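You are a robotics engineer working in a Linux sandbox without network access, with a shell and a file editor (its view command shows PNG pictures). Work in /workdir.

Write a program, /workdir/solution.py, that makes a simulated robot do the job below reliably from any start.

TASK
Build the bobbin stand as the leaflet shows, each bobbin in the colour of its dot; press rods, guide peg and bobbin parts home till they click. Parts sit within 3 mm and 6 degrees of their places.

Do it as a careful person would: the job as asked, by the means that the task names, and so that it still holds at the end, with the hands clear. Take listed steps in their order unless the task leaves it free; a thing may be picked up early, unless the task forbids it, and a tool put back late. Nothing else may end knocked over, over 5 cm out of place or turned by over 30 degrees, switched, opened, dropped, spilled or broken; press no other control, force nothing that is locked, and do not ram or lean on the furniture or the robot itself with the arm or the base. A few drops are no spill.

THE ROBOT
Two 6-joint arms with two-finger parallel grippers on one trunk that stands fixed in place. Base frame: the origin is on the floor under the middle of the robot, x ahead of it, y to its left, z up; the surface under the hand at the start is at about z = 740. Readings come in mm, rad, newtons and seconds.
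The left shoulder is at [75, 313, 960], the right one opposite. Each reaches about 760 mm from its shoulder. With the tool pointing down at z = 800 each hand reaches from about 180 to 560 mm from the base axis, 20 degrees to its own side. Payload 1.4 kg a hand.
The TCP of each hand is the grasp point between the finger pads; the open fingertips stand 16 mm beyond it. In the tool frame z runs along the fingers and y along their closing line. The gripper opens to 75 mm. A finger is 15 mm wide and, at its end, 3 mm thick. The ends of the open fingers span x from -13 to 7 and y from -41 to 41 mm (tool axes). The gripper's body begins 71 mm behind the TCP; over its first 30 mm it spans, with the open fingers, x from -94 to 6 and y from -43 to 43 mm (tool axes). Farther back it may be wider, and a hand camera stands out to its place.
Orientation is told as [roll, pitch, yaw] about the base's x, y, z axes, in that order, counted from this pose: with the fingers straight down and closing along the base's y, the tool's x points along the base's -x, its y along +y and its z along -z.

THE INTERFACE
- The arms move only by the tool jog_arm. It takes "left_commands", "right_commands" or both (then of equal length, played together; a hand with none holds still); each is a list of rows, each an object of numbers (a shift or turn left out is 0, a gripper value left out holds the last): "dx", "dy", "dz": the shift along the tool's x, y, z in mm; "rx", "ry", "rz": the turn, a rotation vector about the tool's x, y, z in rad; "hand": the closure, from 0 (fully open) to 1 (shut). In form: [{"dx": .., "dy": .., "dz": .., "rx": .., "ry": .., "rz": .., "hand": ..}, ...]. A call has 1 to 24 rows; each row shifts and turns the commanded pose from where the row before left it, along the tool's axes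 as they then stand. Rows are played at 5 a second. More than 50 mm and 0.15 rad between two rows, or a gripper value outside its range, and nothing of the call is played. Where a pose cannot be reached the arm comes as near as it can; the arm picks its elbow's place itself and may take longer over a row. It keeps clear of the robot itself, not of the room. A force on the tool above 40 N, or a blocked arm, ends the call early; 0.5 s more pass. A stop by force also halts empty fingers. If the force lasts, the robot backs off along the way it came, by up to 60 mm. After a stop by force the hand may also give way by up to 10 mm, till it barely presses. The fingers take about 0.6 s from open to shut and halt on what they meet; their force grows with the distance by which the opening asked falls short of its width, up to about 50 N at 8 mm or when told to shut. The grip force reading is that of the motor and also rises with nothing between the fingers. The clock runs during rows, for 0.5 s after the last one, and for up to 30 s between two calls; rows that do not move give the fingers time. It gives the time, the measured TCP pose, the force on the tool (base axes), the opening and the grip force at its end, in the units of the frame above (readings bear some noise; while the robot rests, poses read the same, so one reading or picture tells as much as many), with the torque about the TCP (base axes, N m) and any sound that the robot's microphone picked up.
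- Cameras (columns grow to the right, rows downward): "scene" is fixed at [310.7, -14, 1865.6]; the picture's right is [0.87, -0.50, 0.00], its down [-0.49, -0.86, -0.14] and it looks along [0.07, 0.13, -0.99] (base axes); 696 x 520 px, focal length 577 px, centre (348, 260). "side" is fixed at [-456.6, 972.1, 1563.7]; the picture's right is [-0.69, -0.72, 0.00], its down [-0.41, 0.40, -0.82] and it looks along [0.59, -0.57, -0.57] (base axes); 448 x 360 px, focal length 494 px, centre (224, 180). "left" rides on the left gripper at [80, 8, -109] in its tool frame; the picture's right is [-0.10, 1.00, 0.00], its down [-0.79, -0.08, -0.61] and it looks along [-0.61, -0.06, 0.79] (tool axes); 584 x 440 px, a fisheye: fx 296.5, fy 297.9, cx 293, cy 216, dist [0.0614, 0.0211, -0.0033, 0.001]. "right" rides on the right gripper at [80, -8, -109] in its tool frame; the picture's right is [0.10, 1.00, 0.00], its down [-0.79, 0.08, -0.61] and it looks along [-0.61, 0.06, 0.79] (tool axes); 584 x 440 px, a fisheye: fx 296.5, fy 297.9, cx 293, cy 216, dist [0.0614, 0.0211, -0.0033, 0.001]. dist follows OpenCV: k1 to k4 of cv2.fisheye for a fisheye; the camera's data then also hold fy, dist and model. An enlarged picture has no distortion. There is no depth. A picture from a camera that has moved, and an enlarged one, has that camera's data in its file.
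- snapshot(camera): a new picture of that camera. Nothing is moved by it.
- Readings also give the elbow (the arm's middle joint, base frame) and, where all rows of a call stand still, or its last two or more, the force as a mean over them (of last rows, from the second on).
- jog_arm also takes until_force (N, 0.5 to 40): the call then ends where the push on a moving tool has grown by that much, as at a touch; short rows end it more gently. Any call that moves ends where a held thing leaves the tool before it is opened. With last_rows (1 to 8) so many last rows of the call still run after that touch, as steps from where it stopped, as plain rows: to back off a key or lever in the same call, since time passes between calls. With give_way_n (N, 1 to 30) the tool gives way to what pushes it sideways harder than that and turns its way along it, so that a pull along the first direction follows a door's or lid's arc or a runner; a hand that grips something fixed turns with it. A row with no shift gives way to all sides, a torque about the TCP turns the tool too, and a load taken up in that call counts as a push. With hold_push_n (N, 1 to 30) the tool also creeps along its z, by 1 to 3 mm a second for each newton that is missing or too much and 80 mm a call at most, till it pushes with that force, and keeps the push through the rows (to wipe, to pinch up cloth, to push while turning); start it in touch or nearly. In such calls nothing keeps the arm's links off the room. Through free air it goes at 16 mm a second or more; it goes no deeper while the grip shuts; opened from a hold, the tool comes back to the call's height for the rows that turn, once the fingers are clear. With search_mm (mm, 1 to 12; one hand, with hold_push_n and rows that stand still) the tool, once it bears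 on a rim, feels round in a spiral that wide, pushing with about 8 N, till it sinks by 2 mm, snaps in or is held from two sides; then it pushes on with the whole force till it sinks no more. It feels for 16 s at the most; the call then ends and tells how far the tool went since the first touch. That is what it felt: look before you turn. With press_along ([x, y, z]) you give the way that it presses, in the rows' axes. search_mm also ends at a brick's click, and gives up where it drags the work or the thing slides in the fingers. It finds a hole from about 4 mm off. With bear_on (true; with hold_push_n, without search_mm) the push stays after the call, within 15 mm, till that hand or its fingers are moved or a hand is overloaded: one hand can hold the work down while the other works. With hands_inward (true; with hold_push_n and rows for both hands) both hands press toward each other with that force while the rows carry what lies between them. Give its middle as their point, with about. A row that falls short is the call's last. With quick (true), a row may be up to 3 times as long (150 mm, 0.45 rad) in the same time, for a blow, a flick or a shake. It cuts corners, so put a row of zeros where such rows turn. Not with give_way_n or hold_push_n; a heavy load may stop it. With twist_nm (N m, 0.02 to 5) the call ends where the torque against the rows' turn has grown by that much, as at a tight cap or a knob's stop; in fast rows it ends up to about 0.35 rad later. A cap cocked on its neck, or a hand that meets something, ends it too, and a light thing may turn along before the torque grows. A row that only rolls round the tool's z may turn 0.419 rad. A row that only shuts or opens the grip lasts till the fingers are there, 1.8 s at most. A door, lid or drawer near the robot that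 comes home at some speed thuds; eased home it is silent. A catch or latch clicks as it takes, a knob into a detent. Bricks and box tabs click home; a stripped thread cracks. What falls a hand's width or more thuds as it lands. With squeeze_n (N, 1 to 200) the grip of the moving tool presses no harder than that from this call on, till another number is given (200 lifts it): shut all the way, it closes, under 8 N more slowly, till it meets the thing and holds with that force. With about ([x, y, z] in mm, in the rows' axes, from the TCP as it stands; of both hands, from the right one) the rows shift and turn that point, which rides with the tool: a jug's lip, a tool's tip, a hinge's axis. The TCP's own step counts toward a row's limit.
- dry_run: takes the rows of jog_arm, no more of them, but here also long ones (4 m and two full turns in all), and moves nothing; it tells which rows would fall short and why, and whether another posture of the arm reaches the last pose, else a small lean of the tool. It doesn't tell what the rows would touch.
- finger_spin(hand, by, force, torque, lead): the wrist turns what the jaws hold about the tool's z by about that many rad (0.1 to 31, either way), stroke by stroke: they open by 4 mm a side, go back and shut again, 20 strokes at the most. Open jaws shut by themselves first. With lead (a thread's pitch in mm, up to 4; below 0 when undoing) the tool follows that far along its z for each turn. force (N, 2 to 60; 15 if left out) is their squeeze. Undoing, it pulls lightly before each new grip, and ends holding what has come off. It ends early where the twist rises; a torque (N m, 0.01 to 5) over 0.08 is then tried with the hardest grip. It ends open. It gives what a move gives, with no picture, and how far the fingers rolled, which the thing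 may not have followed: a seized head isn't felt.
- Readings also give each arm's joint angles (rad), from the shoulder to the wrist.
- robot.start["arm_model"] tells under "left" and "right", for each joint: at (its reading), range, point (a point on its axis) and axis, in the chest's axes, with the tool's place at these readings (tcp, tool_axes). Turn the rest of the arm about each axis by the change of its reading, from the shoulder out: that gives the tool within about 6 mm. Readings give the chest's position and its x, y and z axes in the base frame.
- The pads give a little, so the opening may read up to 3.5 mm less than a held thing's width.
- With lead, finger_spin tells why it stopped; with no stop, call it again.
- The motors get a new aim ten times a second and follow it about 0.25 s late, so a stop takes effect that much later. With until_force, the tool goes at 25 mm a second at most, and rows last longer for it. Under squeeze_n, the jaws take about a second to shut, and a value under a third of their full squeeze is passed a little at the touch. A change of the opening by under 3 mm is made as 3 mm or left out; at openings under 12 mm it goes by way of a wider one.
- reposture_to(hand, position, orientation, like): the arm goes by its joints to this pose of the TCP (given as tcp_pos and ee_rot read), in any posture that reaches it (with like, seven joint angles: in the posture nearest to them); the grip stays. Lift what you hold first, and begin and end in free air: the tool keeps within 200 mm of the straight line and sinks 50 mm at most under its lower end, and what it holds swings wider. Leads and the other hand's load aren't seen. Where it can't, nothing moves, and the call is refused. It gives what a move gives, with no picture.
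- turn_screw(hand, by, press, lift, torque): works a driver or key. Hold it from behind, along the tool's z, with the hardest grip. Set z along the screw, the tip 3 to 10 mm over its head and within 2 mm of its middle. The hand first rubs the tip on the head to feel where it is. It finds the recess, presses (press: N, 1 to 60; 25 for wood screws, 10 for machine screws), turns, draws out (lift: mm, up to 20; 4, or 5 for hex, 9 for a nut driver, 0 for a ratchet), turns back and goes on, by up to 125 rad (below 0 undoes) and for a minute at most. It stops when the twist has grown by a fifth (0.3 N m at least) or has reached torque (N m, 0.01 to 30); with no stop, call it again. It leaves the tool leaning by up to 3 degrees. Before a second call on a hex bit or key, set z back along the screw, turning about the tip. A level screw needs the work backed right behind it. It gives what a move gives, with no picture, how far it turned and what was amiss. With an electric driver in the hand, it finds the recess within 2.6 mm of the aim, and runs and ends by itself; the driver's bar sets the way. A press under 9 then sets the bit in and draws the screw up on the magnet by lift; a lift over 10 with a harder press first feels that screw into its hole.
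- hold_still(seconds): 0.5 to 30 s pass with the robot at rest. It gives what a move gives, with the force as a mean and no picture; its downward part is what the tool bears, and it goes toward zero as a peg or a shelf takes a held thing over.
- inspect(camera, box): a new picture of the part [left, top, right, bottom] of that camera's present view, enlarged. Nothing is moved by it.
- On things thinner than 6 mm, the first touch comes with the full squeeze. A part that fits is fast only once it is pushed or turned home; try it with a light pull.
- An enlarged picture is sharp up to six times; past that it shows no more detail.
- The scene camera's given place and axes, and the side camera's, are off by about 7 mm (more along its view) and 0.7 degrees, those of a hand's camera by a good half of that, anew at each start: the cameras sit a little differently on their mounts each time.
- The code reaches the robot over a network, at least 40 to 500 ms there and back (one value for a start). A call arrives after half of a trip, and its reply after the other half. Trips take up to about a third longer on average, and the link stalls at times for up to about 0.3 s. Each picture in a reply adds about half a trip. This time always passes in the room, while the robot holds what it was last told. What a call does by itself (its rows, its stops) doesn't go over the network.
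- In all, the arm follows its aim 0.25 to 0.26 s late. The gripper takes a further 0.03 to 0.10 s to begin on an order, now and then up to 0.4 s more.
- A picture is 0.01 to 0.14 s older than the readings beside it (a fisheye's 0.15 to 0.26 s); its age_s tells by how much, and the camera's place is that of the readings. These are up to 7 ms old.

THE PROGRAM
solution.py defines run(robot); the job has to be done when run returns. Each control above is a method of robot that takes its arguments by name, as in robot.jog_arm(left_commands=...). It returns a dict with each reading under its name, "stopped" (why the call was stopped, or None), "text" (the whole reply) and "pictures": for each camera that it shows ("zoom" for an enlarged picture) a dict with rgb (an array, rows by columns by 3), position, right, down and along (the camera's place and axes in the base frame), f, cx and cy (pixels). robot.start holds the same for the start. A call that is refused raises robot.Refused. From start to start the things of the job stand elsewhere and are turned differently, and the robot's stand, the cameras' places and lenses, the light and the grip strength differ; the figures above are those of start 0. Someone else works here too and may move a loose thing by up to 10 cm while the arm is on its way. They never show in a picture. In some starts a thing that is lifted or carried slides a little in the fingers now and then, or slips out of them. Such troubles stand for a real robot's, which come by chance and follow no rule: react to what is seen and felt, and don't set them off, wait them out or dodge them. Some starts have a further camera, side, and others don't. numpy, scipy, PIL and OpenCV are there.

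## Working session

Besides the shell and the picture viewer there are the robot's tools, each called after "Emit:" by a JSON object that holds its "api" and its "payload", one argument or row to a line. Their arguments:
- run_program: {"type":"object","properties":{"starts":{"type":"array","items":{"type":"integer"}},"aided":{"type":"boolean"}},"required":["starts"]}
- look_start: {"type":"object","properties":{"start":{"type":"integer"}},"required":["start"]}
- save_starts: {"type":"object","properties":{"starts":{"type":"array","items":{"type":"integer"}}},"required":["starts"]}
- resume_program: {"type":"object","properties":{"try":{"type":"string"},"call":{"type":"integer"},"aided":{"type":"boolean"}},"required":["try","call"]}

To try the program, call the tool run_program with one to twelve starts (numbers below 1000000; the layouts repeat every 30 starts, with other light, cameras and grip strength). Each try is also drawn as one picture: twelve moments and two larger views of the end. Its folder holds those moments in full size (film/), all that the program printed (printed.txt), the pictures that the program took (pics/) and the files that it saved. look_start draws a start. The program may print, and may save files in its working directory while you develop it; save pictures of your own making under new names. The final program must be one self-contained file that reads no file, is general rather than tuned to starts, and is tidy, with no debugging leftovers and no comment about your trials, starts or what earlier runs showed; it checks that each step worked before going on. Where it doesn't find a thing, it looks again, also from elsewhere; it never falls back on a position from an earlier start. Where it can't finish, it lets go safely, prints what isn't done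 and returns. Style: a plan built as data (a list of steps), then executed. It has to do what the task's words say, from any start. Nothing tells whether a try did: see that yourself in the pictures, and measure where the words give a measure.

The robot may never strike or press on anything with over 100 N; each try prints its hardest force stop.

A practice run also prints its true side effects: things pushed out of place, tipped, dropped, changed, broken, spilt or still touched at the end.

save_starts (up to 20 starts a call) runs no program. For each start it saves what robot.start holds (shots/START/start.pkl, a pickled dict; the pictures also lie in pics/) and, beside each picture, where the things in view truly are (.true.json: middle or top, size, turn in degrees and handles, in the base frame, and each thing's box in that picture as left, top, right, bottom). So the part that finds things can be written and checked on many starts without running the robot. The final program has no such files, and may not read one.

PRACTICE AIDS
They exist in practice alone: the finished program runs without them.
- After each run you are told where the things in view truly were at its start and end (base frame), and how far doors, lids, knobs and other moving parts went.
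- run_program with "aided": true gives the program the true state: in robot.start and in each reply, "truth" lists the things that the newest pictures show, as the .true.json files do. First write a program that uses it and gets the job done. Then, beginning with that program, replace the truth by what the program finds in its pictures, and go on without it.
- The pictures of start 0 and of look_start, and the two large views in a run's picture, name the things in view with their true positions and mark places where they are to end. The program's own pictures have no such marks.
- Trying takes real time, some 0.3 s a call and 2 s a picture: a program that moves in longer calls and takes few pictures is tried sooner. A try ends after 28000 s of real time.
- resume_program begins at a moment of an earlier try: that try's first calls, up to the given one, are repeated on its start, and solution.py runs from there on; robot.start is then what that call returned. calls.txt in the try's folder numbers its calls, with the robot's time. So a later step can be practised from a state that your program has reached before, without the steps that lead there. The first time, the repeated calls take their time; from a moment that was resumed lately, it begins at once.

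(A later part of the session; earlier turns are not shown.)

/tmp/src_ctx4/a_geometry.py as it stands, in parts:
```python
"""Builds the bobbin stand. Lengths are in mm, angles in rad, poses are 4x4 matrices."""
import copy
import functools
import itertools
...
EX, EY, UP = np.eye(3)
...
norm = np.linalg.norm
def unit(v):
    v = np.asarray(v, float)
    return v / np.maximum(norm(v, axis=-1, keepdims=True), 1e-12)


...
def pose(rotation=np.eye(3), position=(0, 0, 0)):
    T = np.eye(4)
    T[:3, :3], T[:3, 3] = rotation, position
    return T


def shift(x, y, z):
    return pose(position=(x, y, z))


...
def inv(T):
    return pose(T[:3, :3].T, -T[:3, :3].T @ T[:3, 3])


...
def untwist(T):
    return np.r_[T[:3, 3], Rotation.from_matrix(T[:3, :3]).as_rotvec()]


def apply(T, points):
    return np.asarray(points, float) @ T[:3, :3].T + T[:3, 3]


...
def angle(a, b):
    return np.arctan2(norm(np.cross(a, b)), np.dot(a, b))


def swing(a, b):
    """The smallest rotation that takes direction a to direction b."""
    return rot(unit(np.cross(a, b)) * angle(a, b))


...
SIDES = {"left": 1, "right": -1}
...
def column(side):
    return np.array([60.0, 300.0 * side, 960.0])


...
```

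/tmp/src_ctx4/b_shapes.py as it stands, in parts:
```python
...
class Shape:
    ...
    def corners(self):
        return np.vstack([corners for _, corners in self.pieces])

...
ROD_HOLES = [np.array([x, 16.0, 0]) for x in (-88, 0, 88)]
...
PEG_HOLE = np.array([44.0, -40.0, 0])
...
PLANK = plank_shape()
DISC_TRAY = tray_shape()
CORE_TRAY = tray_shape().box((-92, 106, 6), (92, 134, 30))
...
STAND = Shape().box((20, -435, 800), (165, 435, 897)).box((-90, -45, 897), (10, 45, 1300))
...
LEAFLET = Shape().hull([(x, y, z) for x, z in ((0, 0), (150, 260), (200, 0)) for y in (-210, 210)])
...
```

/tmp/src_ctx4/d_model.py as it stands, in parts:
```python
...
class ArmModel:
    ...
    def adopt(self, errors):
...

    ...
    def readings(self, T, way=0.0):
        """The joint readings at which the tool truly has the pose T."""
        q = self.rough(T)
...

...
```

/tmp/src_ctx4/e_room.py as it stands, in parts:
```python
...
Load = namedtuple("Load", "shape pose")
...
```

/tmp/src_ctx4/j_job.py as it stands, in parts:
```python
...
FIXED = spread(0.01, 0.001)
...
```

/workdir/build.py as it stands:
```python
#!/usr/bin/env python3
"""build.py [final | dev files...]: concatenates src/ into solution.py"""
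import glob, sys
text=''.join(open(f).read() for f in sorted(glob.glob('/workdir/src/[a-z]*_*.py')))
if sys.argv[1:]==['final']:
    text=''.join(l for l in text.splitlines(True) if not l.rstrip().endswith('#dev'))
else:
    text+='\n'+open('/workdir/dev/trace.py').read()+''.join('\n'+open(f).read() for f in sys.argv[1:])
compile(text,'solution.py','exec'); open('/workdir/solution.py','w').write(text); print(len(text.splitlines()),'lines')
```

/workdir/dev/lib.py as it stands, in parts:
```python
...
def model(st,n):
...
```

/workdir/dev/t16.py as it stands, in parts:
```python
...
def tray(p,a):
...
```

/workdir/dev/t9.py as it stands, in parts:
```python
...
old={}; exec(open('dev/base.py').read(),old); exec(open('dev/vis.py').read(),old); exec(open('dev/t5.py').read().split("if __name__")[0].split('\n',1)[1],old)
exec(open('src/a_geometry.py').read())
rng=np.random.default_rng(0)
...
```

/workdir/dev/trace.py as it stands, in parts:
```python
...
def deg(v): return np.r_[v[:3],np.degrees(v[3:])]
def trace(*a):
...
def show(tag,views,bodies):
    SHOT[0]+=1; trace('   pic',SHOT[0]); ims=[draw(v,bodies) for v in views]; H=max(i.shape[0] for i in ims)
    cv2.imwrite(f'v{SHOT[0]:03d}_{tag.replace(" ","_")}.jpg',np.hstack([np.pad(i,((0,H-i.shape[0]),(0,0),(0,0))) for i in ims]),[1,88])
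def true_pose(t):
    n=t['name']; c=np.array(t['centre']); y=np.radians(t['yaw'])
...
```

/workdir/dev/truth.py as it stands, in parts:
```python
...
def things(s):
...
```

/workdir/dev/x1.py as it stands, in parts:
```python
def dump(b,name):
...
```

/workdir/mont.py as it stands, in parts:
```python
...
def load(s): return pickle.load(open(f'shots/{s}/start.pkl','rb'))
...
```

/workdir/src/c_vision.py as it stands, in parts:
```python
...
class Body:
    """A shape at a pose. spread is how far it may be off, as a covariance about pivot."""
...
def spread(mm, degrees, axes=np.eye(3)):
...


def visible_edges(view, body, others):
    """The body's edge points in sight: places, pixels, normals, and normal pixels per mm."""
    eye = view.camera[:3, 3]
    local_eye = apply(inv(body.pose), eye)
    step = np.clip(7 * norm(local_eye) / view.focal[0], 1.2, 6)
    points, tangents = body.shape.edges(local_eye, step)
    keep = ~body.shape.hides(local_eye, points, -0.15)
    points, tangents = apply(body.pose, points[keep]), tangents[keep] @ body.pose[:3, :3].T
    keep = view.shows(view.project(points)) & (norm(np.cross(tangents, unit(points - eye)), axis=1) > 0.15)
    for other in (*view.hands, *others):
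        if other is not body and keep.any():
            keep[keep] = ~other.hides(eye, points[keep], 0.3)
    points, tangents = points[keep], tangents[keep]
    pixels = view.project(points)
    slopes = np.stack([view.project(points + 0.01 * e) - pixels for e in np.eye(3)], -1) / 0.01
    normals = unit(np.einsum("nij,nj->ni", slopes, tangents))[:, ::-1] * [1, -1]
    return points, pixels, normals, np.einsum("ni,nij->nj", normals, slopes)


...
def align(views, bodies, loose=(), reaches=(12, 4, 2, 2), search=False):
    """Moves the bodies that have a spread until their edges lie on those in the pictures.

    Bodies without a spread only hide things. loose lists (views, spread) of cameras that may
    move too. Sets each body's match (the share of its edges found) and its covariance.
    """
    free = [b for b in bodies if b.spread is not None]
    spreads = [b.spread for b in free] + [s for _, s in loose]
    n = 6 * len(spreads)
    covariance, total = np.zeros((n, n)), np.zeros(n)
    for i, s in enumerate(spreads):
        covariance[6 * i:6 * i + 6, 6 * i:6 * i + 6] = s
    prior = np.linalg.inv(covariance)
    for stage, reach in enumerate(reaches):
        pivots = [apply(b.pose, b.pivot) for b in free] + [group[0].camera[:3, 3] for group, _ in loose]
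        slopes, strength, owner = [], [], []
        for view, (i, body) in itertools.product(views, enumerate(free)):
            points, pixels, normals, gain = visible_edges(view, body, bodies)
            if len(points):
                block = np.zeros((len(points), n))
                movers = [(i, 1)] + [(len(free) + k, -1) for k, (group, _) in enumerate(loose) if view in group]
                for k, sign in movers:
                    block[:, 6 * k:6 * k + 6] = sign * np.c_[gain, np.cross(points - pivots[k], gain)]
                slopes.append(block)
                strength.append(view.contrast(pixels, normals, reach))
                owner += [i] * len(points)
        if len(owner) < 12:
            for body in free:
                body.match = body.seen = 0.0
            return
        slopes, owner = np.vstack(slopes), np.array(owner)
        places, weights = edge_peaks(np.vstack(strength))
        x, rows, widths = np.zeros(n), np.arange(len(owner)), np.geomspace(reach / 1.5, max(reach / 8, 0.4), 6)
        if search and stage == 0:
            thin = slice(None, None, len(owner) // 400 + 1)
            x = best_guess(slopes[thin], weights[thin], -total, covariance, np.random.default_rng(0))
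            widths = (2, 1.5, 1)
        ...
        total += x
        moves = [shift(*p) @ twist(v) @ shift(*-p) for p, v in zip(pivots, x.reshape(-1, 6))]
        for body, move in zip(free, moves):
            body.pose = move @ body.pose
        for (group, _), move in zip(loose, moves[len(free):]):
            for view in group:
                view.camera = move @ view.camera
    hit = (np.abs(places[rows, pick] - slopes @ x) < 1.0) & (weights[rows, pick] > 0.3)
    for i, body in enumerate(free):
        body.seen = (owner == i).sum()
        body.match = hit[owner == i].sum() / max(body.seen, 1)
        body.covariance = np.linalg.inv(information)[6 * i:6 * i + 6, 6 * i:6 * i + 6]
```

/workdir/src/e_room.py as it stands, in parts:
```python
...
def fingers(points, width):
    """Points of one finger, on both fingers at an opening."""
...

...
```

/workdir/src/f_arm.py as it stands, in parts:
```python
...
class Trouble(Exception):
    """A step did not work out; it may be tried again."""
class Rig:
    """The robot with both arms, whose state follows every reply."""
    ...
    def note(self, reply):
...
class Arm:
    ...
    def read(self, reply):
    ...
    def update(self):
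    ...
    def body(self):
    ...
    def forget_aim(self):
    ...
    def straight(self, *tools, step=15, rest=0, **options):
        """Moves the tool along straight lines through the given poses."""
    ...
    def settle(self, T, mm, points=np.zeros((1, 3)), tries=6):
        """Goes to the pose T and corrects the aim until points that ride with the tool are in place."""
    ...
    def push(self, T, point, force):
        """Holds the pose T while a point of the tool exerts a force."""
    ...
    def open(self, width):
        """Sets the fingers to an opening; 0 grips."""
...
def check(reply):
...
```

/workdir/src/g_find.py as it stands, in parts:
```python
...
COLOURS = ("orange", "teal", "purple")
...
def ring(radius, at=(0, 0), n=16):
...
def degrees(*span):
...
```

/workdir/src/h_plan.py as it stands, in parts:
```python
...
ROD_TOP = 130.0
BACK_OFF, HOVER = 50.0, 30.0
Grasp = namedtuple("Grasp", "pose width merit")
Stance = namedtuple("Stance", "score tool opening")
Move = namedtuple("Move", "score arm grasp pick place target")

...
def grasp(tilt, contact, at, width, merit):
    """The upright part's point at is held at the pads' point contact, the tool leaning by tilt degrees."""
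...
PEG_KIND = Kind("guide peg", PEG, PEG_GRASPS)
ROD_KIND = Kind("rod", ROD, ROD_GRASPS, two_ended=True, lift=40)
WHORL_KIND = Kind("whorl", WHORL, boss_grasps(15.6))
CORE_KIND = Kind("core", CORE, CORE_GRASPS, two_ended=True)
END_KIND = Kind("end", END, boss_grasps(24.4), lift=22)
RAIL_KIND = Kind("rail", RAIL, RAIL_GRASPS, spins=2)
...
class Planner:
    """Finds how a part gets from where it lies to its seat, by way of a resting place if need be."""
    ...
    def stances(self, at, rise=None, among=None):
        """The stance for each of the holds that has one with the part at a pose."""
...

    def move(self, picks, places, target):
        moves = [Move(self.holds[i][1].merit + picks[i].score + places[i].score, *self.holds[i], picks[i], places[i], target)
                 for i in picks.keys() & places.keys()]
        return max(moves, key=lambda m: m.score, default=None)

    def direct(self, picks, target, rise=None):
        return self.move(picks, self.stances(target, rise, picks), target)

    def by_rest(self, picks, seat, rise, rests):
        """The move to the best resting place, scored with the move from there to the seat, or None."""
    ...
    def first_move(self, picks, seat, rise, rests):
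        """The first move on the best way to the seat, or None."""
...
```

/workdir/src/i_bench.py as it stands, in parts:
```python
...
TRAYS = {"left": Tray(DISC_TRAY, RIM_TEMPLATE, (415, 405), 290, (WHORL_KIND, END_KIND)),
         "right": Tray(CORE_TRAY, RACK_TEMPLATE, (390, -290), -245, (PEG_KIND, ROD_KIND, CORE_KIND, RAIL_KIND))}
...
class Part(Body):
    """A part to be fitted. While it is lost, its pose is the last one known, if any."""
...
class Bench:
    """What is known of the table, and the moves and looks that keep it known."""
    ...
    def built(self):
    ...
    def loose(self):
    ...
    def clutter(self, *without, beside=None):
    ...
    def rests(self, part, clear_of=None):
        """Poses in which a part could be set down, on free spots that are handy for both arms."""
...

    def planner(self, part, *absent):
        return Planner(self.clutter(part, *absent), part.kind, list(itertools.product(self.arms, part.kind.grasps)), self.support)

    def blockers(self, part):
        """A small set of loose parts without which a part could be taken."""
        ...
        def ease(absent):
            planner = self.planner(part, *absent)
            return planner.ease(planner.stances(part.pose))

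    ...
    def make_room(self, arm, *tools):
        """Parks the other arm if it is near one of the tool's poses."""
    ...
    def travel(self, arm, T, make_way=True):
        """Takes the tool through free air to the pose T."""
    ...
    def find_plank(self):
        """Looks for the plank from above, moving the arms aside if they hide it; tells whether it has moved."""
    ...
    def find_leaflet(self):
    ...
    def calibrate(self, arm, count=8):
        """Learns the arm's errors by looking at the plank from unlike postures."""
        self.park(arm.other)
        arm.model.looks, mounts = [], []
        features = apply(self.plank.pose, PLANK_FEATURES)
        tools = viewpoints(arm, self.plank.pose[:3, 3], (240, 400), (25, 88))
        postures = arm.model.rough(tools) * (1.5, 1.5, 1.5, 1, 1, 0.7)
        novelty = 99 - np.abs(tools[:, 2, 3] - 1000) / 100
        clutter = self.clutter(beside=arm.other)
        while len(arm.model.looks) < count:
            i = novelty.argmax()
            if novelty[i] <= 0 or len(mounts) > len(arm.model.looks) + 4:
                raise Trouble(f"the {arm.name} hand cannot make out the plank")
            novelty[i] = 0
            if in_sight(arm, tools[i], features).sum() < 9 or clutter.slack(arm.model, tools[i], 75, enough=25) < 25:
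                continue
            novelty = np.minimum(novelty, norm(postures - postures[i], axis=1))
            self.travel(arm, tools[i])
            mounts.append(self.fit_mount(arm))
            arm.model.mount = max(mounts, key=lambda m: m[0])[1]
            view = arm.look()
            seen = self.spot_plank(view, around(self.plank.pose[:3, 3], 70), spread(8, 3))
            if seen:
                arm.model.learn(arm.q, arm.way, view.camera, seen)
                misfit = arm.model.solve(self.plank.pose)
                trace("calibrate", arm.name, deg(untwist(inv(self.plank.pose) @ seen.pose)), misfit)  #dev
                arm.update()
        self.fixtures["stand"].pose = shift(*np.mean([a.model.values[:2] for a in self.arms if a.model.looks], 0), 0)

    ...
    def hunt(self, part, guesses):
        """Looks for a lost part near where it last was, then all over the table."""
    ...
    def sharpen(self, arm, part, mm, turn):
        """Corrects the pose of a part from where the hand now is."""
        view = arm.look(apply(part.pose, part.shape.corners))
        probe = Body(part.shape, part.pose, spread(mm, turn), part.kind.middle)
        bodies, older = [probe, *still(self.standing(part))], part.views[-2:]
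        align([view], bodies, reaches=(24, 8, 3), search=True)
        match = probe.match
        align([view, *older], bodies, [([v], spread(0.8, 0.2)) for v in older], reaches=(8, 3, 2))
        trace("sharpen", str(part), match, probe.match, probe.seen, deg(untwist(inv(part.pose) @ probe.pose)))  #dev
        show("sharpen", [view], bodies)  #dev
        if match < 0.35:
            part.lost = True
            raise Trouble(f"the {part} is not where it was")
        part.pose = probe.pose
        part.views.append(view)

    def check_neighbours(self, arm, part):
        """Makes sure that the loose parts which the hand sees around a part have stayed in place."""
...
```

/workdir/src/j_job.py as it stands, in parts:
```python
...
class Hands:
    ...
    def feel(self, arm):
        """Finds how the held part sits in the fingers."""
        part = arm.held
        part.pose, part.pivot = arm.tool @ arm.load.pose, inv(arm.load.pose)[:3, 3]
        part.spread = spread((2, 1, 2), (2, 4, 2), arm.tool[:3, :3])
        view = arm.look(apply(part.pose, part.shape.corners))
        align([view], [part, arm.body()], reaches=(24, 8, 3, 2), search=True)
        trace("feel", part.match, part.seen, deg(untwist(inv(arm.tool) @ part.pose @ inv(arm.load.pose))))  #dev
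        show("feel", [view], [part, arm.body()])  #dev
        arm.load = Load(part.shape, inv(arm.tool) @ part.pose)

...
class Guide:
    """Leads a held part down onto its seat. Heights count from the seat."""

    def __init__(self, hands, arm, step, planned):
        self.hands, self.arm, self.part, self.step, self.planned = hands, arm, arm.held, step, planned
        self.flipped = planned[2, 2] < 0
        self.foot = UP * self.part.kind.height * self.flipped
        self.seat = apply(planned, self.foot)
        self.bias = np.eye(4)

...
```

```bash
cd /workdir && cat > src/j_hands.py <<'EOF'


# --------------------------------------------------- taking and fitting parts

PECKS = np.r_[[(0, 0), (0, 0)], ring(1.1, n=3), ring(2.0, n=4)]


class Hand:
    """What an arm does with a part."""

    def __init__(self, bench, arm):
        self.bench, self.arm = bench, arm

    def take(self, part, move, rise):
        arm, bench = self.arm, self.bench
        part.pose, hold = move.pick.tool @ move.grasp.pose, inv(move.grasp.pose)
        arm.open(move.pick.opening)
        bench.make_room(arm, move.pick.tool, shift(0, 0, rise) @ move.pick.tool)
        bench.travel(arm, move.pick.tool @ shift(0, 0, -BACK_OFF))
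        try:
            self.approach(part, hold)
            arm.open(0)
            trace("grip", arm.width, arm.force)  #dev
            if not -5 < arm.width - move.grasp.width < 3:
                raise Trouble(f"the grip on the {part} is {arm.width:.0f} mm wide")
        except Trouble:
            part.lost = True
            self.release(move.pick.opening)
            raise
        arm.held, arm.load = part, Load(part.shape, inv(arm.tool) @ part.pose)
        check(arm.straight(shift(0, 0, rise) @ arm.tool, step=5))
        self.feel()

    def approach(self, part, hold):
        """Brings the open fingers around a part, looking again as they get nearer."""
        arm, bench = self.arm, self.bench
        planned = part.middle
        bench.sharpen(arm, part, 3.5, 5)
        bench.check_neighbours(arm, part)
        if norm(part.middle - planned) > 12:
            raise Trouble(f"the {part} is not where it was")
        arm.settle(part.pose @ hold @ shift(0, 0, -24), 2.0)
        bench.sharpen(arm, part, 2, 3)
        arm.settle(part.pose @ hold @ shift(0, 0, -9), 1.3)
        arm.settle(part.pose @ hold, 1.0, tries=4)

    def feel(self):
        """Finds how the held part sits in the fingers."""
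        arm, probes = self.arm, []
        self.check_grip()
        at = arm.tool @ arm.load.pose
        view = arm.look(apply(at, arm.load.shape.corners))
        for wide in (1, 3, 6):
            latitude = spread(np.array([2, 0.7, 2]) * wide, np.array([1.5, 4, 1.5]) * wide, arm.tool[:3, :3])
            probes.append(Body(arm.load.shape, at, latitude, inv(arm.load.pose)[:3, 3]))
            align([view], probes[-1:], reaches=(16 + 8 * wide, 8, 3, 2), search=True)
            trace("feel", probes[-1].match, probes[-1].seen, deg(untwist(inv(arm.tool) @ probes[-1].pose @ inv(arm.load.pose))))  #dev
            if probes[-1].match > 0.65:
                break
        best = max(probes, key=lambda probe: probe.match - 0.08 * probes.index(probe))
        show("feel", [view], [best])  #dev
        if best.match > 0.3:
            arm.load = Load(arm.load.shape, inv(arm.tool) @ best.pose)

    def check_grip(self):
        if self.arm.width < 3:
            raise Trouble(f"the {self.arm.held} has slipped from the fingers")

    def set_down(self, tool, opening, rise):
        """Lets go of the held part at a pose of the tool."""
        arm, part = self.arm, self.arm.held
        self.bench.make_room(arm, tool)
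        self.bench.travel(arm, shift(0, 0, rise) @ tool)
        self.check_grip()
        arm.straight(shift(0, 0, -2.5) @ tool, step=4, rest=1)
        part.pose, part.views = tool @ arm.load.pose, []
        self.release(opening)

    def release(self, opening):
        arm = self.arm
        if arm.width < opening - 3:
            arm.open(opening)
        arm.held = arm.load = None
        check(arm.straight(arm.tool @ shift(0, 0, -12), step=4))
        check(arm.straight(arm.tool @ shift(0, 0, 12 - BACK_OFF), step=12))


class Guide:
    """Leads a held part down onto its seat. Heights count from the seat."""

    def __init__(self, hand, step, planned):
        self.hand, self.bench, self.arm, self.part = hand, hand.bench, hand.arm, hand.arm.held
        self.step, self.planned, self.gates = step, planned, [gate - step.seat[2] for gate in step.gates]
        self.foot = UP * self.part.kind.height * (planned[2, 2] < 0)
        self.feet = self.foot + np.outer((-88, 88) if self.part.kind is RAIL_KIND else (0,), EX)
        self.seat, self.bias, self.clicks = apply(planned, self.foot), np.eye(4), self.arm.rig.clicks
        self.part.pose = planned

    @property
    def clicked(self):
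        return self.arm.rig.clicks > self.clicks

    def goal(self, height, aside=(0, 0)):
        turn = self.planned[:3, :3]
        if self.part.kind is not RAIL_KIND:
            turn = swing(self.part.pose[:3, 2], self.planned[:3, 2]) @ self.part.pose[:3, :3]
        return pose(turn, self.seat + (*aside, height) - turn @ self.foot)

    def tool(self, height, aside=(0, 0)):
        return self.bias @ self.goal(height, aside) @ inv(self.arm.load.pose)

    def where(self):
        """The part's pose by the arm's readings."""
        return inv(self.bias) @ self.arm.tool @ self.arm.load.pose

    def height(self):
        return apply(self.where(), self.foot)[2] - self.seat[2]

    def passes(self, height):
        """The poses that the tool will pass from a height on."""
        return [self.tool(h) for h in np.linspace(height, 0, int(height / 45) + 2)] + [self.tool(0) @ shift(0, 0, -BACK_OFF)]

    def hover(self):
        top = self.tool(self.gates[0] + HOVER)
        self.bench.make_room(self.arm, *self.passes(self.gates[0] + HOVER))
        self.bench.travel(self.arm, top)
        self.hand.feel()

    def watch(self, height):
        """Has the other hand look at where the foot comes to a height."""
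        across = 12 * unit(self.arm.tool[:3, 0] * (1, 1, 0))
        mouths = apply(self.goal(height), self.feet)
        points = np.array([mouth + side * across + up * UP for mouth in mouths for side in (-1, 1) for up in (2, 12, 24)])
        self.bench.watch(self.arm.other, points, self.passes(height + 4))

    def look(self, height):
        """Measures with both hands' cameras where the part is in the fingers and over the stand."""
        arm = self.arm
        for again in (False, True):
            if again:
                self.hand.feel()
            self.hand.check_grip()
            focus = np.r_[apply(self.where(), self.part.shape.corners), apply(self.goal(height - 20), self.feet)]
            probe, tool = self.bench.measure(self.part.shape, self.where(), focus, arm)
            if probe.match > 0.45:
                break
        else:
            raise Trouble(f"the {self.part} is not to be seen in the fingers")
        self.part.pose, self.bias = probe.pose, arm.tool @ inv(tool)
        arm.load = Load(probe.shape, inv(tool) @ probe.pose)
        trace("  offset", apply(probe.pose, self.feet) - apply(self.planned, self.feet), np.degrees(probe.pose[:2, 2]))  #dev

    def sink(self, height):
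        """Goes down to a height, looking again whenever the part meets with resistance."""
        for _ in range(5):
            if self.height() < height + 4 or not self.arm.straight(self.tool(height), step=12, until_force=12)["stopped"]:
                return
            self.look(self.height())
        raise Trouble(f"the {self.part} catches on its way down")

    def thread(self, height):
        """Brings the foot past a rim at a height, pecking round about if it catches."""
        arm = self.arm
        self.watch(height)
        if height + 12 < self.height() < height + HOVER + 10:
            self.look(height)
        self.sink(height + 6)
        for attempt, aside in enumerate(PECKS):
            if attempt % 2 == 0 or attempt == 1:
                self.look(height)
            arm.settle(self.tool(height + 2.5, aside), 1.0, apply(arm.load.pose, self.feet))
            if all(self.dip(height - depth, aside) for depth in (4, 7.5)):
                return
            check(arm.straight(self.tool(height + 5, aside), step=4))
        raise Trouble(f"the {self.part} does not go in")

    def dip(self, height, aside):
        """Goes down to a height, stirring a little if the part stays behind; tells whether it got there."""
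        check(self.arm.straight(self.tool(height, aside), step=1.5))
        trace("  dip", height, self.height(), self.arm.force)  #dev
        if self.height() > height + 2.4 and not self.clicked:
            self.stir(height, aside)
            trace("  stirred", self.height(), self.arm.force)  #dev
        return self.height() < height + 2.4 or self.clicked

    def stir(self, height, aside=(0, 0)):
        check(self.arm.straight(*(self.tool(height, spot) for spot in (*ring(2.2, aside, 8), aside))))

    def press(self):
        """Pushes the part home with a growing force, straight along its axis, and eases off again."""
        arm = self.arm
        check(arm.straight(self.tool(0), step=3, rest=2))
        point, asked, idle = apply(arm.load.pose, self.foot), np.zeros(3), arm.force
        for _ in range(int(self.step.force / 2.5)):
            felt = idle - arm.force
            trace("  press", self.height(), asked, felt, self.clicked)  #dev
            if self.clicked or -felt[2] > self.step.force:
                break
            asked = asked - 4 * UP - 0.5 * felt * (1, 1, 0)
            if arm.push(self.tool(max(self.height() - 1, 0)), point, asked)["stopped"]:
                break
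        arm.push(self.tool(0), point, np.zeros(3))

    def lead(self):
        """Threads the part and presses it home."""
        for gate in self.gates:
            if self.height() > gate - 4:
                self.thread(gate)
        if self.height() > 20:
            self.watch(0)
            self.sink(12)
            self.look(0)
        for attempt in range(3):
            self.press()
            if self.clicked:
                return
            self.look(0)
            if self.height() < 1.5 and (attempt == 1 or not self.step.clicks):
                return
            self.stir(-2)
        if self.height() > 2:
            raise Trouble(f"the {self.part} does not go home")

    def withdraw(self):
        if self.arm.width >= 3 and self.height() < self.gates[0] + 15:
            self.arm.straight(self.tool(self.gates[0] + HOVER), step=8, until_force=15)
EOF
cat > src/k_job.py <<'EOF'


# ------------------------------------------------------------------- the job

# A step seats one part: seat is the place of its foot on the plank, gates are the heights of the
# rims that the foot has to pass on its way down, and force (N) is the most that it is pressed with.
Step = namedtuple("Step", "kind colour seat gates force clicks")
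PLAN = [
    Step(PEG_KIND, None, PEG_HOLE - 12 * UP, [0], 32, True),
    *(Step(ROD_KIND, None, hole - 18 * UP, [0], 32, True) for hole in ROD_HOLES),
    *(Step(WHORL_KIND, colour, hole, [ROD_TOP], 8, False) for colour, hole in zip(COLOURS, ROD_HOLES)),
    *(Step(CORE_KIND, colour, hole + 18 * UP, [ROD_TOP, 28], 32, True) for colour, hole in zip(COLOURS, ROD_HOLES)),
    *(Step(END_KIND, colour, hole + 78 * UP, [ROD_TOP, 88], 32, True) for colour, hole in zip(COLOURS, ROD_HOLES)),
    Step(RAIL_KIND, None, ROD_HOLES[1] + 118 * UP, [ROD_TOP], 10, False),
]
Errand = namedtuple("Errand", "step part move")
MOVES_PER_STEP = 14


def rise(step):
    return step.gates[0] - step.seat[2] + HOVER


def suits(part, step):
    return part.kind is step.kind and part.colour == step.colour


class Job:
    """Works through the plan, one errand of a hand at a time."""

    def __init__(self, robot):
        self.bench = Bench(Rig(robot), [Part(step.kind, step.colour) for step in PLAN])
        self.todo, self.errand, self.setbacks = list(PLAN), None, 0

    def seat(self, step):
        return self.bench.plank.pose @ shift(*step.seat)

    def prepare(self):
        """Finds the plank, lets each arm learn its errors on it, and takes stock of the trays."""
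        bench = self.bench
        persist(bench.find_plank)
        bench.find_leaflet()
        for arm in bench.arms:
            persist(bench.calibrate, arm)
            persist(bench.survey, arm)

    def work(self):
        moves = 0
        while self.todo:
            if moves == MOVES_PER_STEP:
                raise Trouble("too many attempts have failed")
            left = len(self.todo)
            try:
                self.advance()
            except Trouble as trouble:
                print(f"Trying again: {trouble}.")
                trace("TROUBLE", trouble)  #dev
                persist(self.recover)
            moves = moves + 1 if len(self.todo) == left else 0

    def advance(self):
        """Takes a part unless one is in hand, and brings it to its seat or to a resting place."""
        self.bench.find_plank()
        if not self.errand:
            errand = step, part, move = self.choose()
            trace("===", str(part), move.arm.name, move.score, tilt_of(move.pick.tool), tilt_of(move.place.tool), "seat" if move.home else "rest", self.bench.rig.reply["time"])  #dev
            self.errand, self.setbacks = errand, 0
            Hand(self.bench, move.arm).take(part, move, 0 if self.threaded(part, step) else part.kind.lift)
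        step, part, move = self.errand
        hand = Hand(self.bench, move.arm)
        place = self.place_for(move, self.seat(step) if move.home else move.target, rise(step) if move.home else None)
        if not place or self.setbacks > 2:
            self.put_aside(hand)
        elif move.home:
            self.fit(hand, step, place)
        else:
            hand.set_down(place.tool, place.opening, part.kind.lift)
        self.errand = None
        checkpoint(self)  #dev

    def choose(self):
        """The next errand: a part on its way to a seat of the present stage, or one that is in the way of it."""
        bench, kind = self.bench, self.todo[0].kind
        side = next(SIDES[name] for name, tray in TRAYS.items() if kind in tray.kinds)
        stage = sorted((s for s in self.todo if s.kind is kind), key=lambda s: -norm(self.seat(s)[:3, 3] - column(side)))
        for part in bench.loose():
            if part.kind is kind and part.lost:
                bench.hunt(part, [Part(kind, s.colour, shift(0, 0, up) @ self.seat(s)) for s in stage for up in (0, 9)])
        pairs = [(step, part) for step in stage for part in bench.loose() if suits(part, step)]
        pairs.sort(key=lambda pair: not self.threaded(*pair[::-1]))
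        for step, part in pairs:
            planner = bench.planner(part)
            picks = planner.stances(part.pose)
            if self.threaded(part, step):
                move = planner.move(picks, picks, self.seat(step), True)
            else:
                move = planner.first_move(picks, self.seat(step), rise(step), bench.rests(part))
            if move:
                return Errand(step, part, move)
        for _, part in pairs:
            for blocker in bench.blockers(part):
                step, planner = next(s for s in self.todo if suits(blocker, s)), bench.planner(blocker)
                move = planner.by_rest(planner.stances(blocker.pose), self.seat(step), rise(step), bench.rests(blocker, part))
                if move:
                    return Errand(step, blocker, move)
        pairs[0][1].lost = True
        raise Trouble(f"there is no way to take the {pairs[0][1]}")

    def threaded(self, part, step):
        """Whether a part already stands on the axis of a step's seat."""
        ends = apply(inv(self.seat(step)) @ part.pose, [(0, 0, 0), 2 * part.kind.middle])
        return norm(ends[:, :2], axis=1).max() < 9 and ends[:, 2].min() < rise(step) - HOVER

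    def place_for(self, move, target, rise):
        """The planned stance at the target, or a new one if the part has slid or the target has moved."""
        arm = move.arm
        changes = untwist(inv(move.grasp.pose) @ arm.load.pose), untwist(inv(move.target) @ target)
        if all(norm(change[:3]) < 4 and norm(change[3:]) < 0.1 for change in changes):
            return move.place._replace(tool=move.place.tool @ move.grasp.pose @ inv(arm.load.pose))
        return self.bench.planner(arm.held, holder=arm).stances(target, rise).get(0)

    def fit(self, hand, step, place):
        """Seats the part in a hand, lets go of it and checks that it sits right."""
        bench, part = self.bench, hand.arm.held
        guide = Guide(hand, step, self.on_seat(step, place.tool @ hand.arm.load.pose))
        try:
            if not self.threaded(Part(part.kind, None, guide.where()), step):
                guide.hover()
            guide.lead()
        except Trouble:
            if not guide.clicked:
                guide.withdraw()
                raise
        part.pose, part.views = guide.goal(0), []
        hand.release(place.opening)
        probe, _ = bench.measure(part.shape, part.pose, apply(part.pose, part.shape.corners))
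        miss = norm(apply(probe.pose, guide.feet) - apply(part.pose, guide.feet), axis=1).max()
        lean = np.degrees(angle(probe.pose[:3, 2], part.pose[:3, 2]))
        trace("seated", str(part), guide.clicked, probe.match, miss, lean)  #dev
        print("seated", part, guide.clicked, round(probe.match, 2), round(miss, 1), round(lean, 1), round(bench.rig.reply["time"]))  #dev
        if not guide.clicked and (probe.match < 0.4 or miss > 2.6 or lean > 5):
            part.pose, part.lost = probe.pose, probe.match < 0.4
            raise Trouble(f"the {part} does not sit in its place")
        if step.clicks and not guide.clicked:
            print(f"The {part} sits in its place and was pressed hard, but no click was heard.")
        part.seated = True
        self.todo.remove(step)

    def on_seat(self, step, near):
        """The pose of a part on its seat that is most like a given one."""
        return min(self.seat(step) @ step.kind.turns, key=lambda T: norm(T[:3, :3] - near[:3, :3]))

    def put_aside(self, hand):
        """Sets a held part down on a free spot, or lets it go as close above one as the hand can get."""
        arm, part = hand.arm, hand.arm.held
        planner = self.bench.planner(part, holder=arm)
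        for up in (0, 10, 25, 50, 90):
            for rest in self.bench.rests(part):
                place = planner.stances(shift(0, 0, up) @ rest).get(0)
                if place:
                    hand.set_down(place.tool, place.opening, part.kind.lift)
                    part.pose, part.lost = rest, up > 0
                    return
        raise Trouble(f"there is no place to set the {part} down")

    def recover(self):
        """Notes what has become of the part that was being moved."""
        self.setbacks += 1
        for arm in self.bench.arms:
            if arm.held and arm.width < 3:
                arm.held.pose, arm.held.lost = arm.tool @ arm.load.pose, True
                Hand(self.bench, arm).release(30)
        if not any(arm.held for arm in self.bench.arms):
            self.errand = None

    def stand_clear(self):
        """Sets down whatever is still held and takes both hands away."""
        for arm in self.bench.arms:
            with contextlib.suppress(Trouble):
                if arm.held:
                    persist(self.put_aside, Hand(self.bench, arm))
        for arm in self.bench.arms:
            with contextlib.suppress(Trouble):
                persist(self.bench.park, arm)
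            arm.open(75)


def persist(action, *arguments):
    """Does something, trying up to three times."""
    for tries_left in (2, 1, 0):
        try:
            return action(*arguments)
        except Trouble as trouble:
            trace("TROUBLE", trouble)  #dev
            if not tries_left:
                raise
            print(f"Trying again: {trouble}.")


def run(robot):
    job = Job(robot)
    try:
        job.prepare()
        checkpoint(job)  #dev
        job.work()
    except Trouble as trouble:
        print(f"Giving up: {trouble}.")
    job.stand_clear()
    for step in job.todo:
        print(f"Not done: the {Part(step.kind, step.colour)} is not fitted.")
    if not job.todo:
        print("The bobbin stand is built.")
EOF
rm src/j_job.py
python3 - <<'EOF'
def sub(f,a,b):
    s=open(f).read(); assert s.count(a)==1,(f,a,s.count(a)); open(f,'w').write(s.replace(a,b))
sub('src/a_geometry.py','import copy\n','import contextlib\nimport copy\n')
f='src/h_plan.py'
sub(f,'"score arm grasp pick place target")','"score arm grasp pick place target home")')
sub(f,'''    def move(self, picks, places, target):
        moves = [Move(self.holds[i][1].merit + picks[i].score + places[i].score, *self.holds[i], picks[i], places[i], target)
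                 for i in picks.keys() & places.keys()]''','''    def move(self, picks, places, target, home):
        moves = [Move(self.holds[i][1].merit + picks[i].score + places[i].score, *self.holds[i], picks[i], places[i], target, home)
                 for i in picks.keys() & places.keys()]''')
sub(f,"return self.move(picks, self.stances(target, rise, picks), target)","return self.move(picks, self.stances(target, rise, picks), target, rise is not None)")
f='src/i_bench.py'
sub(f,'''    def planner(self, part, *absent):
        return Planner(self.clutter(part, *absent), part.kind, list(itertools.product(self.arms, part.kind.grasps)), self.support)
''','''    def planner(self, part, absent=(), holder=None):
        """A planner for all holds of a part, or for the one that a holder has on it."""
        holds = [(holder, Grasp(holder.load.pose, holder.width + 1, 0))] if holder else itertools.product(self.arms, part.kind.grasps)
        return Planner(self.clutter(part, *absent), part.kind, list(holds), self.support)
''')
sub(f,"self.planner(part, *absent)","self.planner(part, absent)")
sub(f,'''        self.fixtures["stand"].pose = shift(''','''        if self.find_plank():
            raise Trouble("the plank has moved")
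        self.fixtures["stand"].pose = shift(''')
open(f,'a').write('''
    def measure(self, shape, at, focus, holder=None):
        """Aligns both hands' cameras with the stand, and a part that is near the pose at with both.

        Gives the part as a body, and the true pose of the tool that holds it.
        """
        groups = {arm: [arm.look(), arm.look(focus)] for arm in self.arms}
        stand = [Body(b.shape, b.pose, FIXED) for b in (self.plank, *self.built())]
        probe = Body(shape, holder.tool @ holder.load.pose if holder else at, None, shape.corners.mean(0))
        for group in groups.values():
            align(group[:1], [*stand, probe], [(group, spread(2.5, 0.5))], reaches=(14, 4), search=True)
        if holder:
            probe.pose = groups[holder][0].camera @ inv(holder.model.mount) @ holder.load.pose
        probe.spread, views = spread(1.5, 2), sum(groups.values(), [])
        align(views, [*stand, probe], [(group, spread(0.7, 0.15)) for group in groups.values()], reaches=(16, 6, 3, 2), search=True)
        tool = groups[holder][0].camera @ inv(holder.model.mount) if holder else None
        trace("measure", probe.match, probe.seen, stand[0].match, stand[0].seen, *(("hand", deg(untwist(inv(tool) @ probe.pose @ inv(holder.load.pose))), "tool", deg(untwist(inv(holder.tool) @ tool))) if holder else ()))  #dev
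        show("measure", views, [*stand, probe])  #dev
        if sum(b.match * b.seen for b in stand) <= 0.35 * sum(b.seen for b in stand):
            raise Trouble("the stand is not where it was")
        return probe, tool
''')
f='src/c_vision.py'
sub(f,'''    Bodies without a spread only hide things. loose lists (views, spread) of cameras that may
    move too. Sets each body's match (the share of its edges found) and its covariance.
    """
    free = [b for b in bodies if b.spread is not None]
''','''    Bodies without a spread only hide things, and FIXED ones serve as landmarks. loose lists
    (views, spread) of cameras that may move too. Sets each body's match (the share of its edges
    that were found) and its covariance.
    """
    shown = sorted((b for b in bodies if b.spread is not None), key=lambda b: b.spread is FIXED)
    free = [b for b in shown if b.spread is not FIXED]
''')
sub(f,"itertools.product(views, enumerate(free)):","itertools.product(views, enumerate(shown)):")
sub(f,'''                movers = [(i, 1)] + [(len(free) + k, -1)''','''                movers = [(i, 1)] * (i < len(free)) + [(len(free) + k, -1)''')
sub(f,'''            for body in free:
                body.match = body.seen = 0.0''','''            for body in shown:
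                body.match = body.seen = 0.0''')
sub(f,'''    for i, body in enumerate(free):
        body.seen''','''    for i, body in enumerate(shown):
        body.seen''')
sub(f,'''def visible_edges(''','''FIXED = spread(0, 0)


def visible_edges(''')
EOF
cat > dev/xt.py <<'EOF'
CALLS=[0]
def tilt_of(T): return round(np.degrees(np.arctan2(-T[2,0],-T[2,2])))
class Counted:
    def __init__(s,r): s.r=r; s.Refused=r.Refused; s.start=dict(r.start)
    def __getattr__(s,k):
        def f(**a):
            CALLS[0]+=1; return getattr(s.r,k)(**a)
        return f
SHAPES_={'stand':STAND,'leaflet':LEAFLET,'left':DISC_TRAY,'right':CORE_TRAY}
def checkpoint(job):
    b=job.bench
    D=dict(arms=[(a.model.mount,a.model.errors,a.way) for a in b.arms],plank=b.plank.pose,fix={k:f.pose for k,f in b.fixtures.items()},walls=b.walls,
           parts=[(p.pose,p.seated,p.lost) for p in b.parts],calls=CALLS[0],todo=[any(s is t for t in job.todo) for s in PLAN],start=job.bench.rig.robot.start if not getattr(job,'dumped',0) else None)
    pickle.dump(D,open(f'c{CALLS[0]:04d}.pkl','wb')); job.dumped=1; trace('CHECKPOINT',CALLS[0],'cpu',time.process_time())
def restore(robot,folder,call):
    import glob
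    D=pickle.load(open(f'/workdir/runs/{folder}/c{call:04d}.pkl','rb')); R=Counted(robot); now=R.start
    R.start=pickle.load(open(sorted(glob.glob(f'/workdir/runs/{folder}/c0*.pkl')+glob.glob(f'/workdir/runs/{folder}/c1*.pkl'))[0],'rb'))['start']
    job=Job(R); b=job.bench; CALLS[0]=call; b.plank=Body(PLANK,D['plank']); b.walls=D['walls']
    for k,T in D['fix'].items(): b.fixtures[k]=Body(SHAPES_[k],T)
    for p,x in zip(b.parts,D['parts']): p.pose,p.seated,p.lost=x
    job.todo=[s for s,t in zip(PLAN,D['todo']) if t]
    b.rig.note(now)
    for a,x in zip(b.arms,D['arms']):
        a.model.mount,e_,a.way=x; a.model.adopt(e_); a.update(); a.forget_aim()
    return job
run_=run
def run(robot): run_(Counted(robot))
EOF
python3 - <<'EOF'
s=open('/workdir/src/k_job.py').read()
s=s.replace('        self.todo.remove(step)\n','        self.todo = [other for other in self.todo if other is not step]\n')
open('/workdir/src/k_job.py','w').write(s)
s=open('/workdir/dev/trace.py').read()
s=s.replace("H=max(i.shape[0] for i in ims)\n","H=max(i.shape[0] for i in ims)\n    if len(ims)>4: ims=[cv2.resize(i,None,fx=.7,fy=.7,interpolation=cv2.INTER_AREA) for i in ims]; H=ims[0].shape[0]\n")
open('/workdir/dev/trace.py','w').write(s)
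EOF
./build.py dev/xt.py && python3 -c "import solution" && df -h /workdir | tail -1 && du -sh runs
```

```text
2009 lines
/dev/vda        252G  2.6G   79G   4% /
1.1G	runs
```

```bash
cd /workdir && python3 - <<'EOF'
def sub(f,a,b):
    s=open(f).read(); assert s.count(a)==1,(f,a,s.count(a)); open(f,'w').write(s.replace(a,b))
f='src/j_hands.py'
sub(f,'''        bench.travel(arm, move.pick.tool @ shift(0, 0, -BACK_OFF))
''','''        ready = move.pick.tool @ shift(0, 0, -BACK_OFF)
        bench.travel(arm, ready)
''')
sub(f,'''            self.release(move.pick.opening)
            raise''','''            arm.open(move.pick.opening)
            arm.straight(ready, step=8)
            raise''')
sub(f,'''        if arm.width < opening - 3:
            arm.open(opening)
''','''        arm.open(opening)
''')
EOF
./build.py dev/xt.py
```

```text
2010 lines
```

Emit:
{"api": "run_program", "payload": {
  "starts": [0,3,10]
}}

```text
start 0: the program ran to its end; ended at 1109 s after 936 calls; force stops 0; side effects: none; picture: runs/027_start0/film.png
truly, at the start (base frame, mm): bobbin stand plank middle [374.0, 146.0, 755.0], turned -52.0 degrees; orange bobbin whorl middle [218.0, 581.0, 760.0], turned -97.0 degrees; teal bobbin whorl middle [452.0, 365.0, 760.0], turned 131.0 degrees; purple bobbin whorl middle [293.0, 523.0, 760.0], turned 179.0 degrees; beech top rail middle [327.0, -198.0, 756.0], turned -79.0 degrees; white guide peg middle [246.0, -190.0, 755.0], turned -118.0 degrees; steel bobbin rod middle [452.0, -105.0, 820.0], turned -93.0 degrees; orange bobbin core middle [209.0, -136.0, 763.0], turned -130.0 degrees; orange bobbin end middle [374.0, 483.0, 761.0], turned -168.0 degrees; steel bobbin rod middle [450.0, -155.0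, 820.0], turned -93.0 degrees; teal bobbin core middle [395.0, -145.0, 763.0], turned -146.0 degrees; teal bobbin end middle [417.0, 582.0, 761.0], turned -177.0 degrees; steel bobbin rod middle [447.0, -205.0, 820.0], turned -93.0 degrees; purple bobbin core middle [235.0, -80.0, 763.0], turned -91.0 degrees; purple bobbin end middle [343.0, 375.0, 761.0], turned -180.0 degrees; bobbin end tray middle [348.0, 483.0, 748.0], turned -97.0 degrees
truly, at the end (base frame, mm): bobbin stand plank middle [373.0, 145.0, 755.0], turned -52.0 degrees; orange bobbin whorl middle [218.0, 581.0, 760.0], turned -97.0 degrees; teal bobbin whorl middle [452.0, 365.0, 760.0], turned 131.0 degrees; purple bobbin whorl middle [293.0, 523.0, 760.0], turned 179.0 degrees; beech top rail middle [329.0, -195.0, 756.0], turned -77.0 degrees; white guide peg middle [296.0, 28.0, 749.0], turned 9.0 degrees; steel bobbin rod middle [452.0, -105.0, 820.0], turned -93.0 degrees; orange bobbin core middle [209.0, -136.0, 763.0], turned -130.0 degrees; orange bobbin end middle [374.0, 483.0, 761.0], turned -168.0 degrees; steel bobbin rod middle [450.0, -155.0, 820.0], turned -93.0 degrees; teal bobbin core middle [395.0, -145.0, 763.0], turned -146.0 degrees; teal bobbin end middle [417.0, 582.0, 761.0], turned -177.0 degrees; steel bobbin rod middle [447.0, -205.0, 820.0], turned -93.0 degrees; purple bobbin core middle [235.0, -80.0, 763.0], turned -91.0 degrees; purple bobbin end middle [343.0, 375.0, 761.0], turned -180.0 degrees; bobbin core tray middle [328.0, -178.0, 755.0], turned -93.0 degrees
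Trying again: the guide peg does not go in.
Trying again: the guide peg does not go in.
Trying again: the guide peg does not go in.
Trying again: the guide peg does not go in.
Trying again: the guide peg does not go in.
Trying again: something is in the way of the right hand.
Trying again: the guide peg does not go in.
Trying again: the guide peg does not go in.
Trying again: the guide peg does not go in.
Trying again: the guide peg is not where it was.
Giving up: too many attempts have failed.
Not done: the guide peg is not fitted.
Not done: the rod is not fitted.
Not done: the rod is not fitted.
Not done: the rod is not fitted.
Not done: the orange whorl is not fitted.
Not done: the teal whorl is not fitted.
Not done: the purple whorl is not fitted.
Not done: the orange core is not fitted.
Not done: the teal core is not fitted.
Not done: the purple core is not fitted.
Not done: the orange end is not fitted.
Not done: the teal end is not fitted.
Not done: the purple end is not fitted.
Not done: the rail is not fitted.

start 3: the program ran to its end; ended at 1575 s after 1116 calls; force stops 1, the hardest at 40 N; side effects: none; picture: runs/027_start3/film.png
truly, at the start (base frame, mm): bobbin stand plank middle [463.0, -22.0, 755.0], turned 120.0 degrees; orange bobbin whorl middle [239.0, 359.0, 760.0], turned 159.0 degrees; teal bobbin whorl middle [449.0, 239.0, 760.0], turned -10.0 degrees; purple bobbin whorl middle [388.0, 432.0, 760.0], turned -159.0 degrees; beech top rail middle [417.0, -362.0, 756.0], turned -89.0 degrees; white guide peg middle [238.0, -467.0, 758.0], turned -27.0 degrees; steel bobbin rod middle [510.0, -280.0, 820.0], turned -89.0 degrees; orange bobbin core middle [462.0, -448.0, 763.0], turned -135.0 degrees;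 orange bobbin end middle [290.0, 262.0, 761.0], turned 80.0 degrees; steel bobbin rod middle [511.0, -330.0, 820.0], turned -89.0 degrees; teal bobbin core middle [303.0, -369.0, 763.0], turned 54.0 degrees; teal bobbin end middle [466.0, 358.0, 761.0], turned -14.0 degrees; steel bobbin rod middle [512.0, -380.0, 820.0], turned -89.0 degrees; purple bobbin core middle [324.0, -321.0, 763.0], turned -78.0 degrees; purple bobbin end middle [373.0, 272.0, 762.0], turned -99.0 degrees; bobbin core tray middle [392.0, -362.0, 755.0], turned -89.0 degrees
truly, at the end (base frame, mm): bobbin stand plank middle [463.0, -22.0, 755.0], turned 120.0 degrees; orange bobbin whorl middle [239.0, 359.0, 760.0], turned 159.0 degrees; teal bobbin whorl middle [449.0, 239.0, 760.0], turned -10.0 degrees; purple bobbin whorl middle [388.0, 432.0, 760.0], turned -159.0 degrees; beech top rail middle [417.0, -362.0, 756.0], turned -89.0 degrees; white guide peg middle [305.0, -21.0, 749.0], turned 159.0 degrees; steel bobbin rod middle [510.0, -280.0, 820.0], turned -89.0 degrees; orange bobbin core middle [462.0, -448.0, 763.0], turned -135.0 degrees; orange bobbin end middle [290.0, 262.0, 761.0], turned 80.0 degrees; steel bobbin rod middle [511.0, -330.0, 820.0], turned -89.0 degrees; teal bobbin core middle [302.0, -369.0, 763.0], turned 54.0 degrees; teal bobbin end middle [466.0, 358.0, 761.0], turned -14.0 degrees; steel bobbin rod middle [512.0, -380.0, 820.0], turned -89.0 degrees; purple bobbin core middle [324.0, -321.0, 763.0], turned -78.0 degrees; purple bobbin end middle [373.0, 272.0, 762.0], turned -99.0 degrees; bobbin end tray middle [382.0, 332.0, 748.0], turned -99.0 degrees
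Trying again: the guide peg is not where it was.
Trying again: the guide peg does not go in.
Trying again: the guide peg does not go in.
Trying again: the guide peg does not go in.
Trying again: the guide peg does not go in.
Trying again: the guide peg does not go in.
Trying again: the guide peg does not go in.
Trying again: the guide peg does not go in.
Trying again: the guide peg does not go in.
Trying again: the guide peg does not go in.
Giving up: too many attempts have failed.
Not done: the guide peg is not fitted.
Not done: the rod is not fitted.
Not done: the rod is not fitted.
Not done: the rod is not fitted.
Not done: the orange whorl is not fitted.
Not done: the teal whorl is not fitted.
Not done: the purple whorl is not fitted.
Not done: the orange core is not fitted.
Not done: the teal core is not fitted.
Not done: the purple core is not fitted.
Not done: the orange end is not fitted.
Not done: the teal end is not fitted.
Not done: the purple end is not fitted.
Not done: the rail is not fitted.

start 10: the program ran to its end; ended at 90 s after 51 calls; force stops 0; side effects: none; picture: runs/027_start10/film.png
truly, at the start (base frame, mm): bobbin stand plank middle [392.0, 65.0, 755.0], turned -22.0 degrees; orange bobbin whorl middle [272.0, 415.0, 760.0], turned -55.0 degrees; teal bobbin whorl middle [490.0, 298.0, 760.0], turned 101.0 degrees; purple bobbin whorl middle [414.0, 405.0, 760.0], turned -22.0 degrees; beech top rail middle [419.0, -263.0, 756.0], turned -93.0 degrees; white guide peg middle [565.0, -437.0, 749.0], turned 90.0 degrees; steel bobbin rod middle [518.0, -188.0, 820.0], turned -93.0 degrees; orange bobbin core middle [295.0, -260.0, 763.0], turned -33.0 degrees; orange bobbin end middle [247.0, 273.0,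 761.0], turned 77.0 degrees; steel bobbin rod middle [515.0, -238.0, 820.0], turned -93.0 degrees; teal bobbin core middle [236.0, -347.0, 781.0], turned -45.0 degrees; teal bobbin end middle [544.0, 413.0, 761.0], turned 98.0 degrees; steel bobbin rod middle [512.0, -288.0, 820.0], turned -93.0 degrees; purple bobbin core middle [341.0, -171.0, 763.0], turned -90.0 degrees; purple bobbin end middle [397.0, 290.0, 762.0], turned -90.0 degrees; bobbin end tray middle [397.0, 350.0, 748.0], turned -90.0 degrees
truly, at the end (base frame, mm): bobbin stand plank middle [392.0, 65.0, 755.0], turned -22.0 degrees; orange bobbin whorl middle [272.0, 415.0, 760.0], turned -55.0 degrees; teal bobbin whorl middle [490.0, 298.0, 760.0], turned 101.0 degrees; purple bobbin whorl middle [414.0, 405.0, 760.0], turned -22.0 degrees; beech top rail middle [419.0, -263.0, 756.0], turned -93.0 degrees; white guide peg middle [565.0, -437.0, 749.0], turned 90.0 degrees; steel bobbin rod middle [518.0, -188.0, 820.0], turned -93.0 degrees; orange bobbin core middle [295.0, -260.0, 763.0], turned -33.0 degrees; orange bobbin end middle [247.0, 273.0, 761.0], turned 77.0 degrees; steel bobbin rod middle [515.0, -238.0, 820.0], turned -93.0 degrees; teal bobbin core middle [236.0, -347.0, 781.0], turned -45.0 degrees; teal bobbin end middle [544.0, 413.0, 761.0], turned 98.0 degrees; steel bobbin rod middle [512.0, -288.0, 820.0], turned -93.0 degrees; purple bobbin core middle [341.0, -171.0, 763.0], turned -90.0 degrees; purple bobbin end middle [397.0, 290.0, 762.0], turned -90.0 degrees; bobbin end tray middle [397.0, 350.0, 748.0], turned -90.0 degrees
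Trying again: the left hand cannot make out the plank.
Trying again: the left hand cannot make out the plank.
Giving up: the left hand cannot make out the plank.
Not done: the guide peg is not fitted.
Not done: the rod is not fitted.
Not done: the rod is not fitted.
Not done: the rod is not fitted.
Not done: the orange whorl is not fitted.
Not done: the teal whorl is not fitted.
Not done: the purple whorl is not fitted.
Not done: the orange core is not fitted.
Not done: the teal core is not fitted.
Not done: the purple core is not fitted.
Not done: the orange end is not fitted.
Not done: the teal end is not fitted.
Not done: the purple end is not fitted.
Not done: the rail is not fitted.
```

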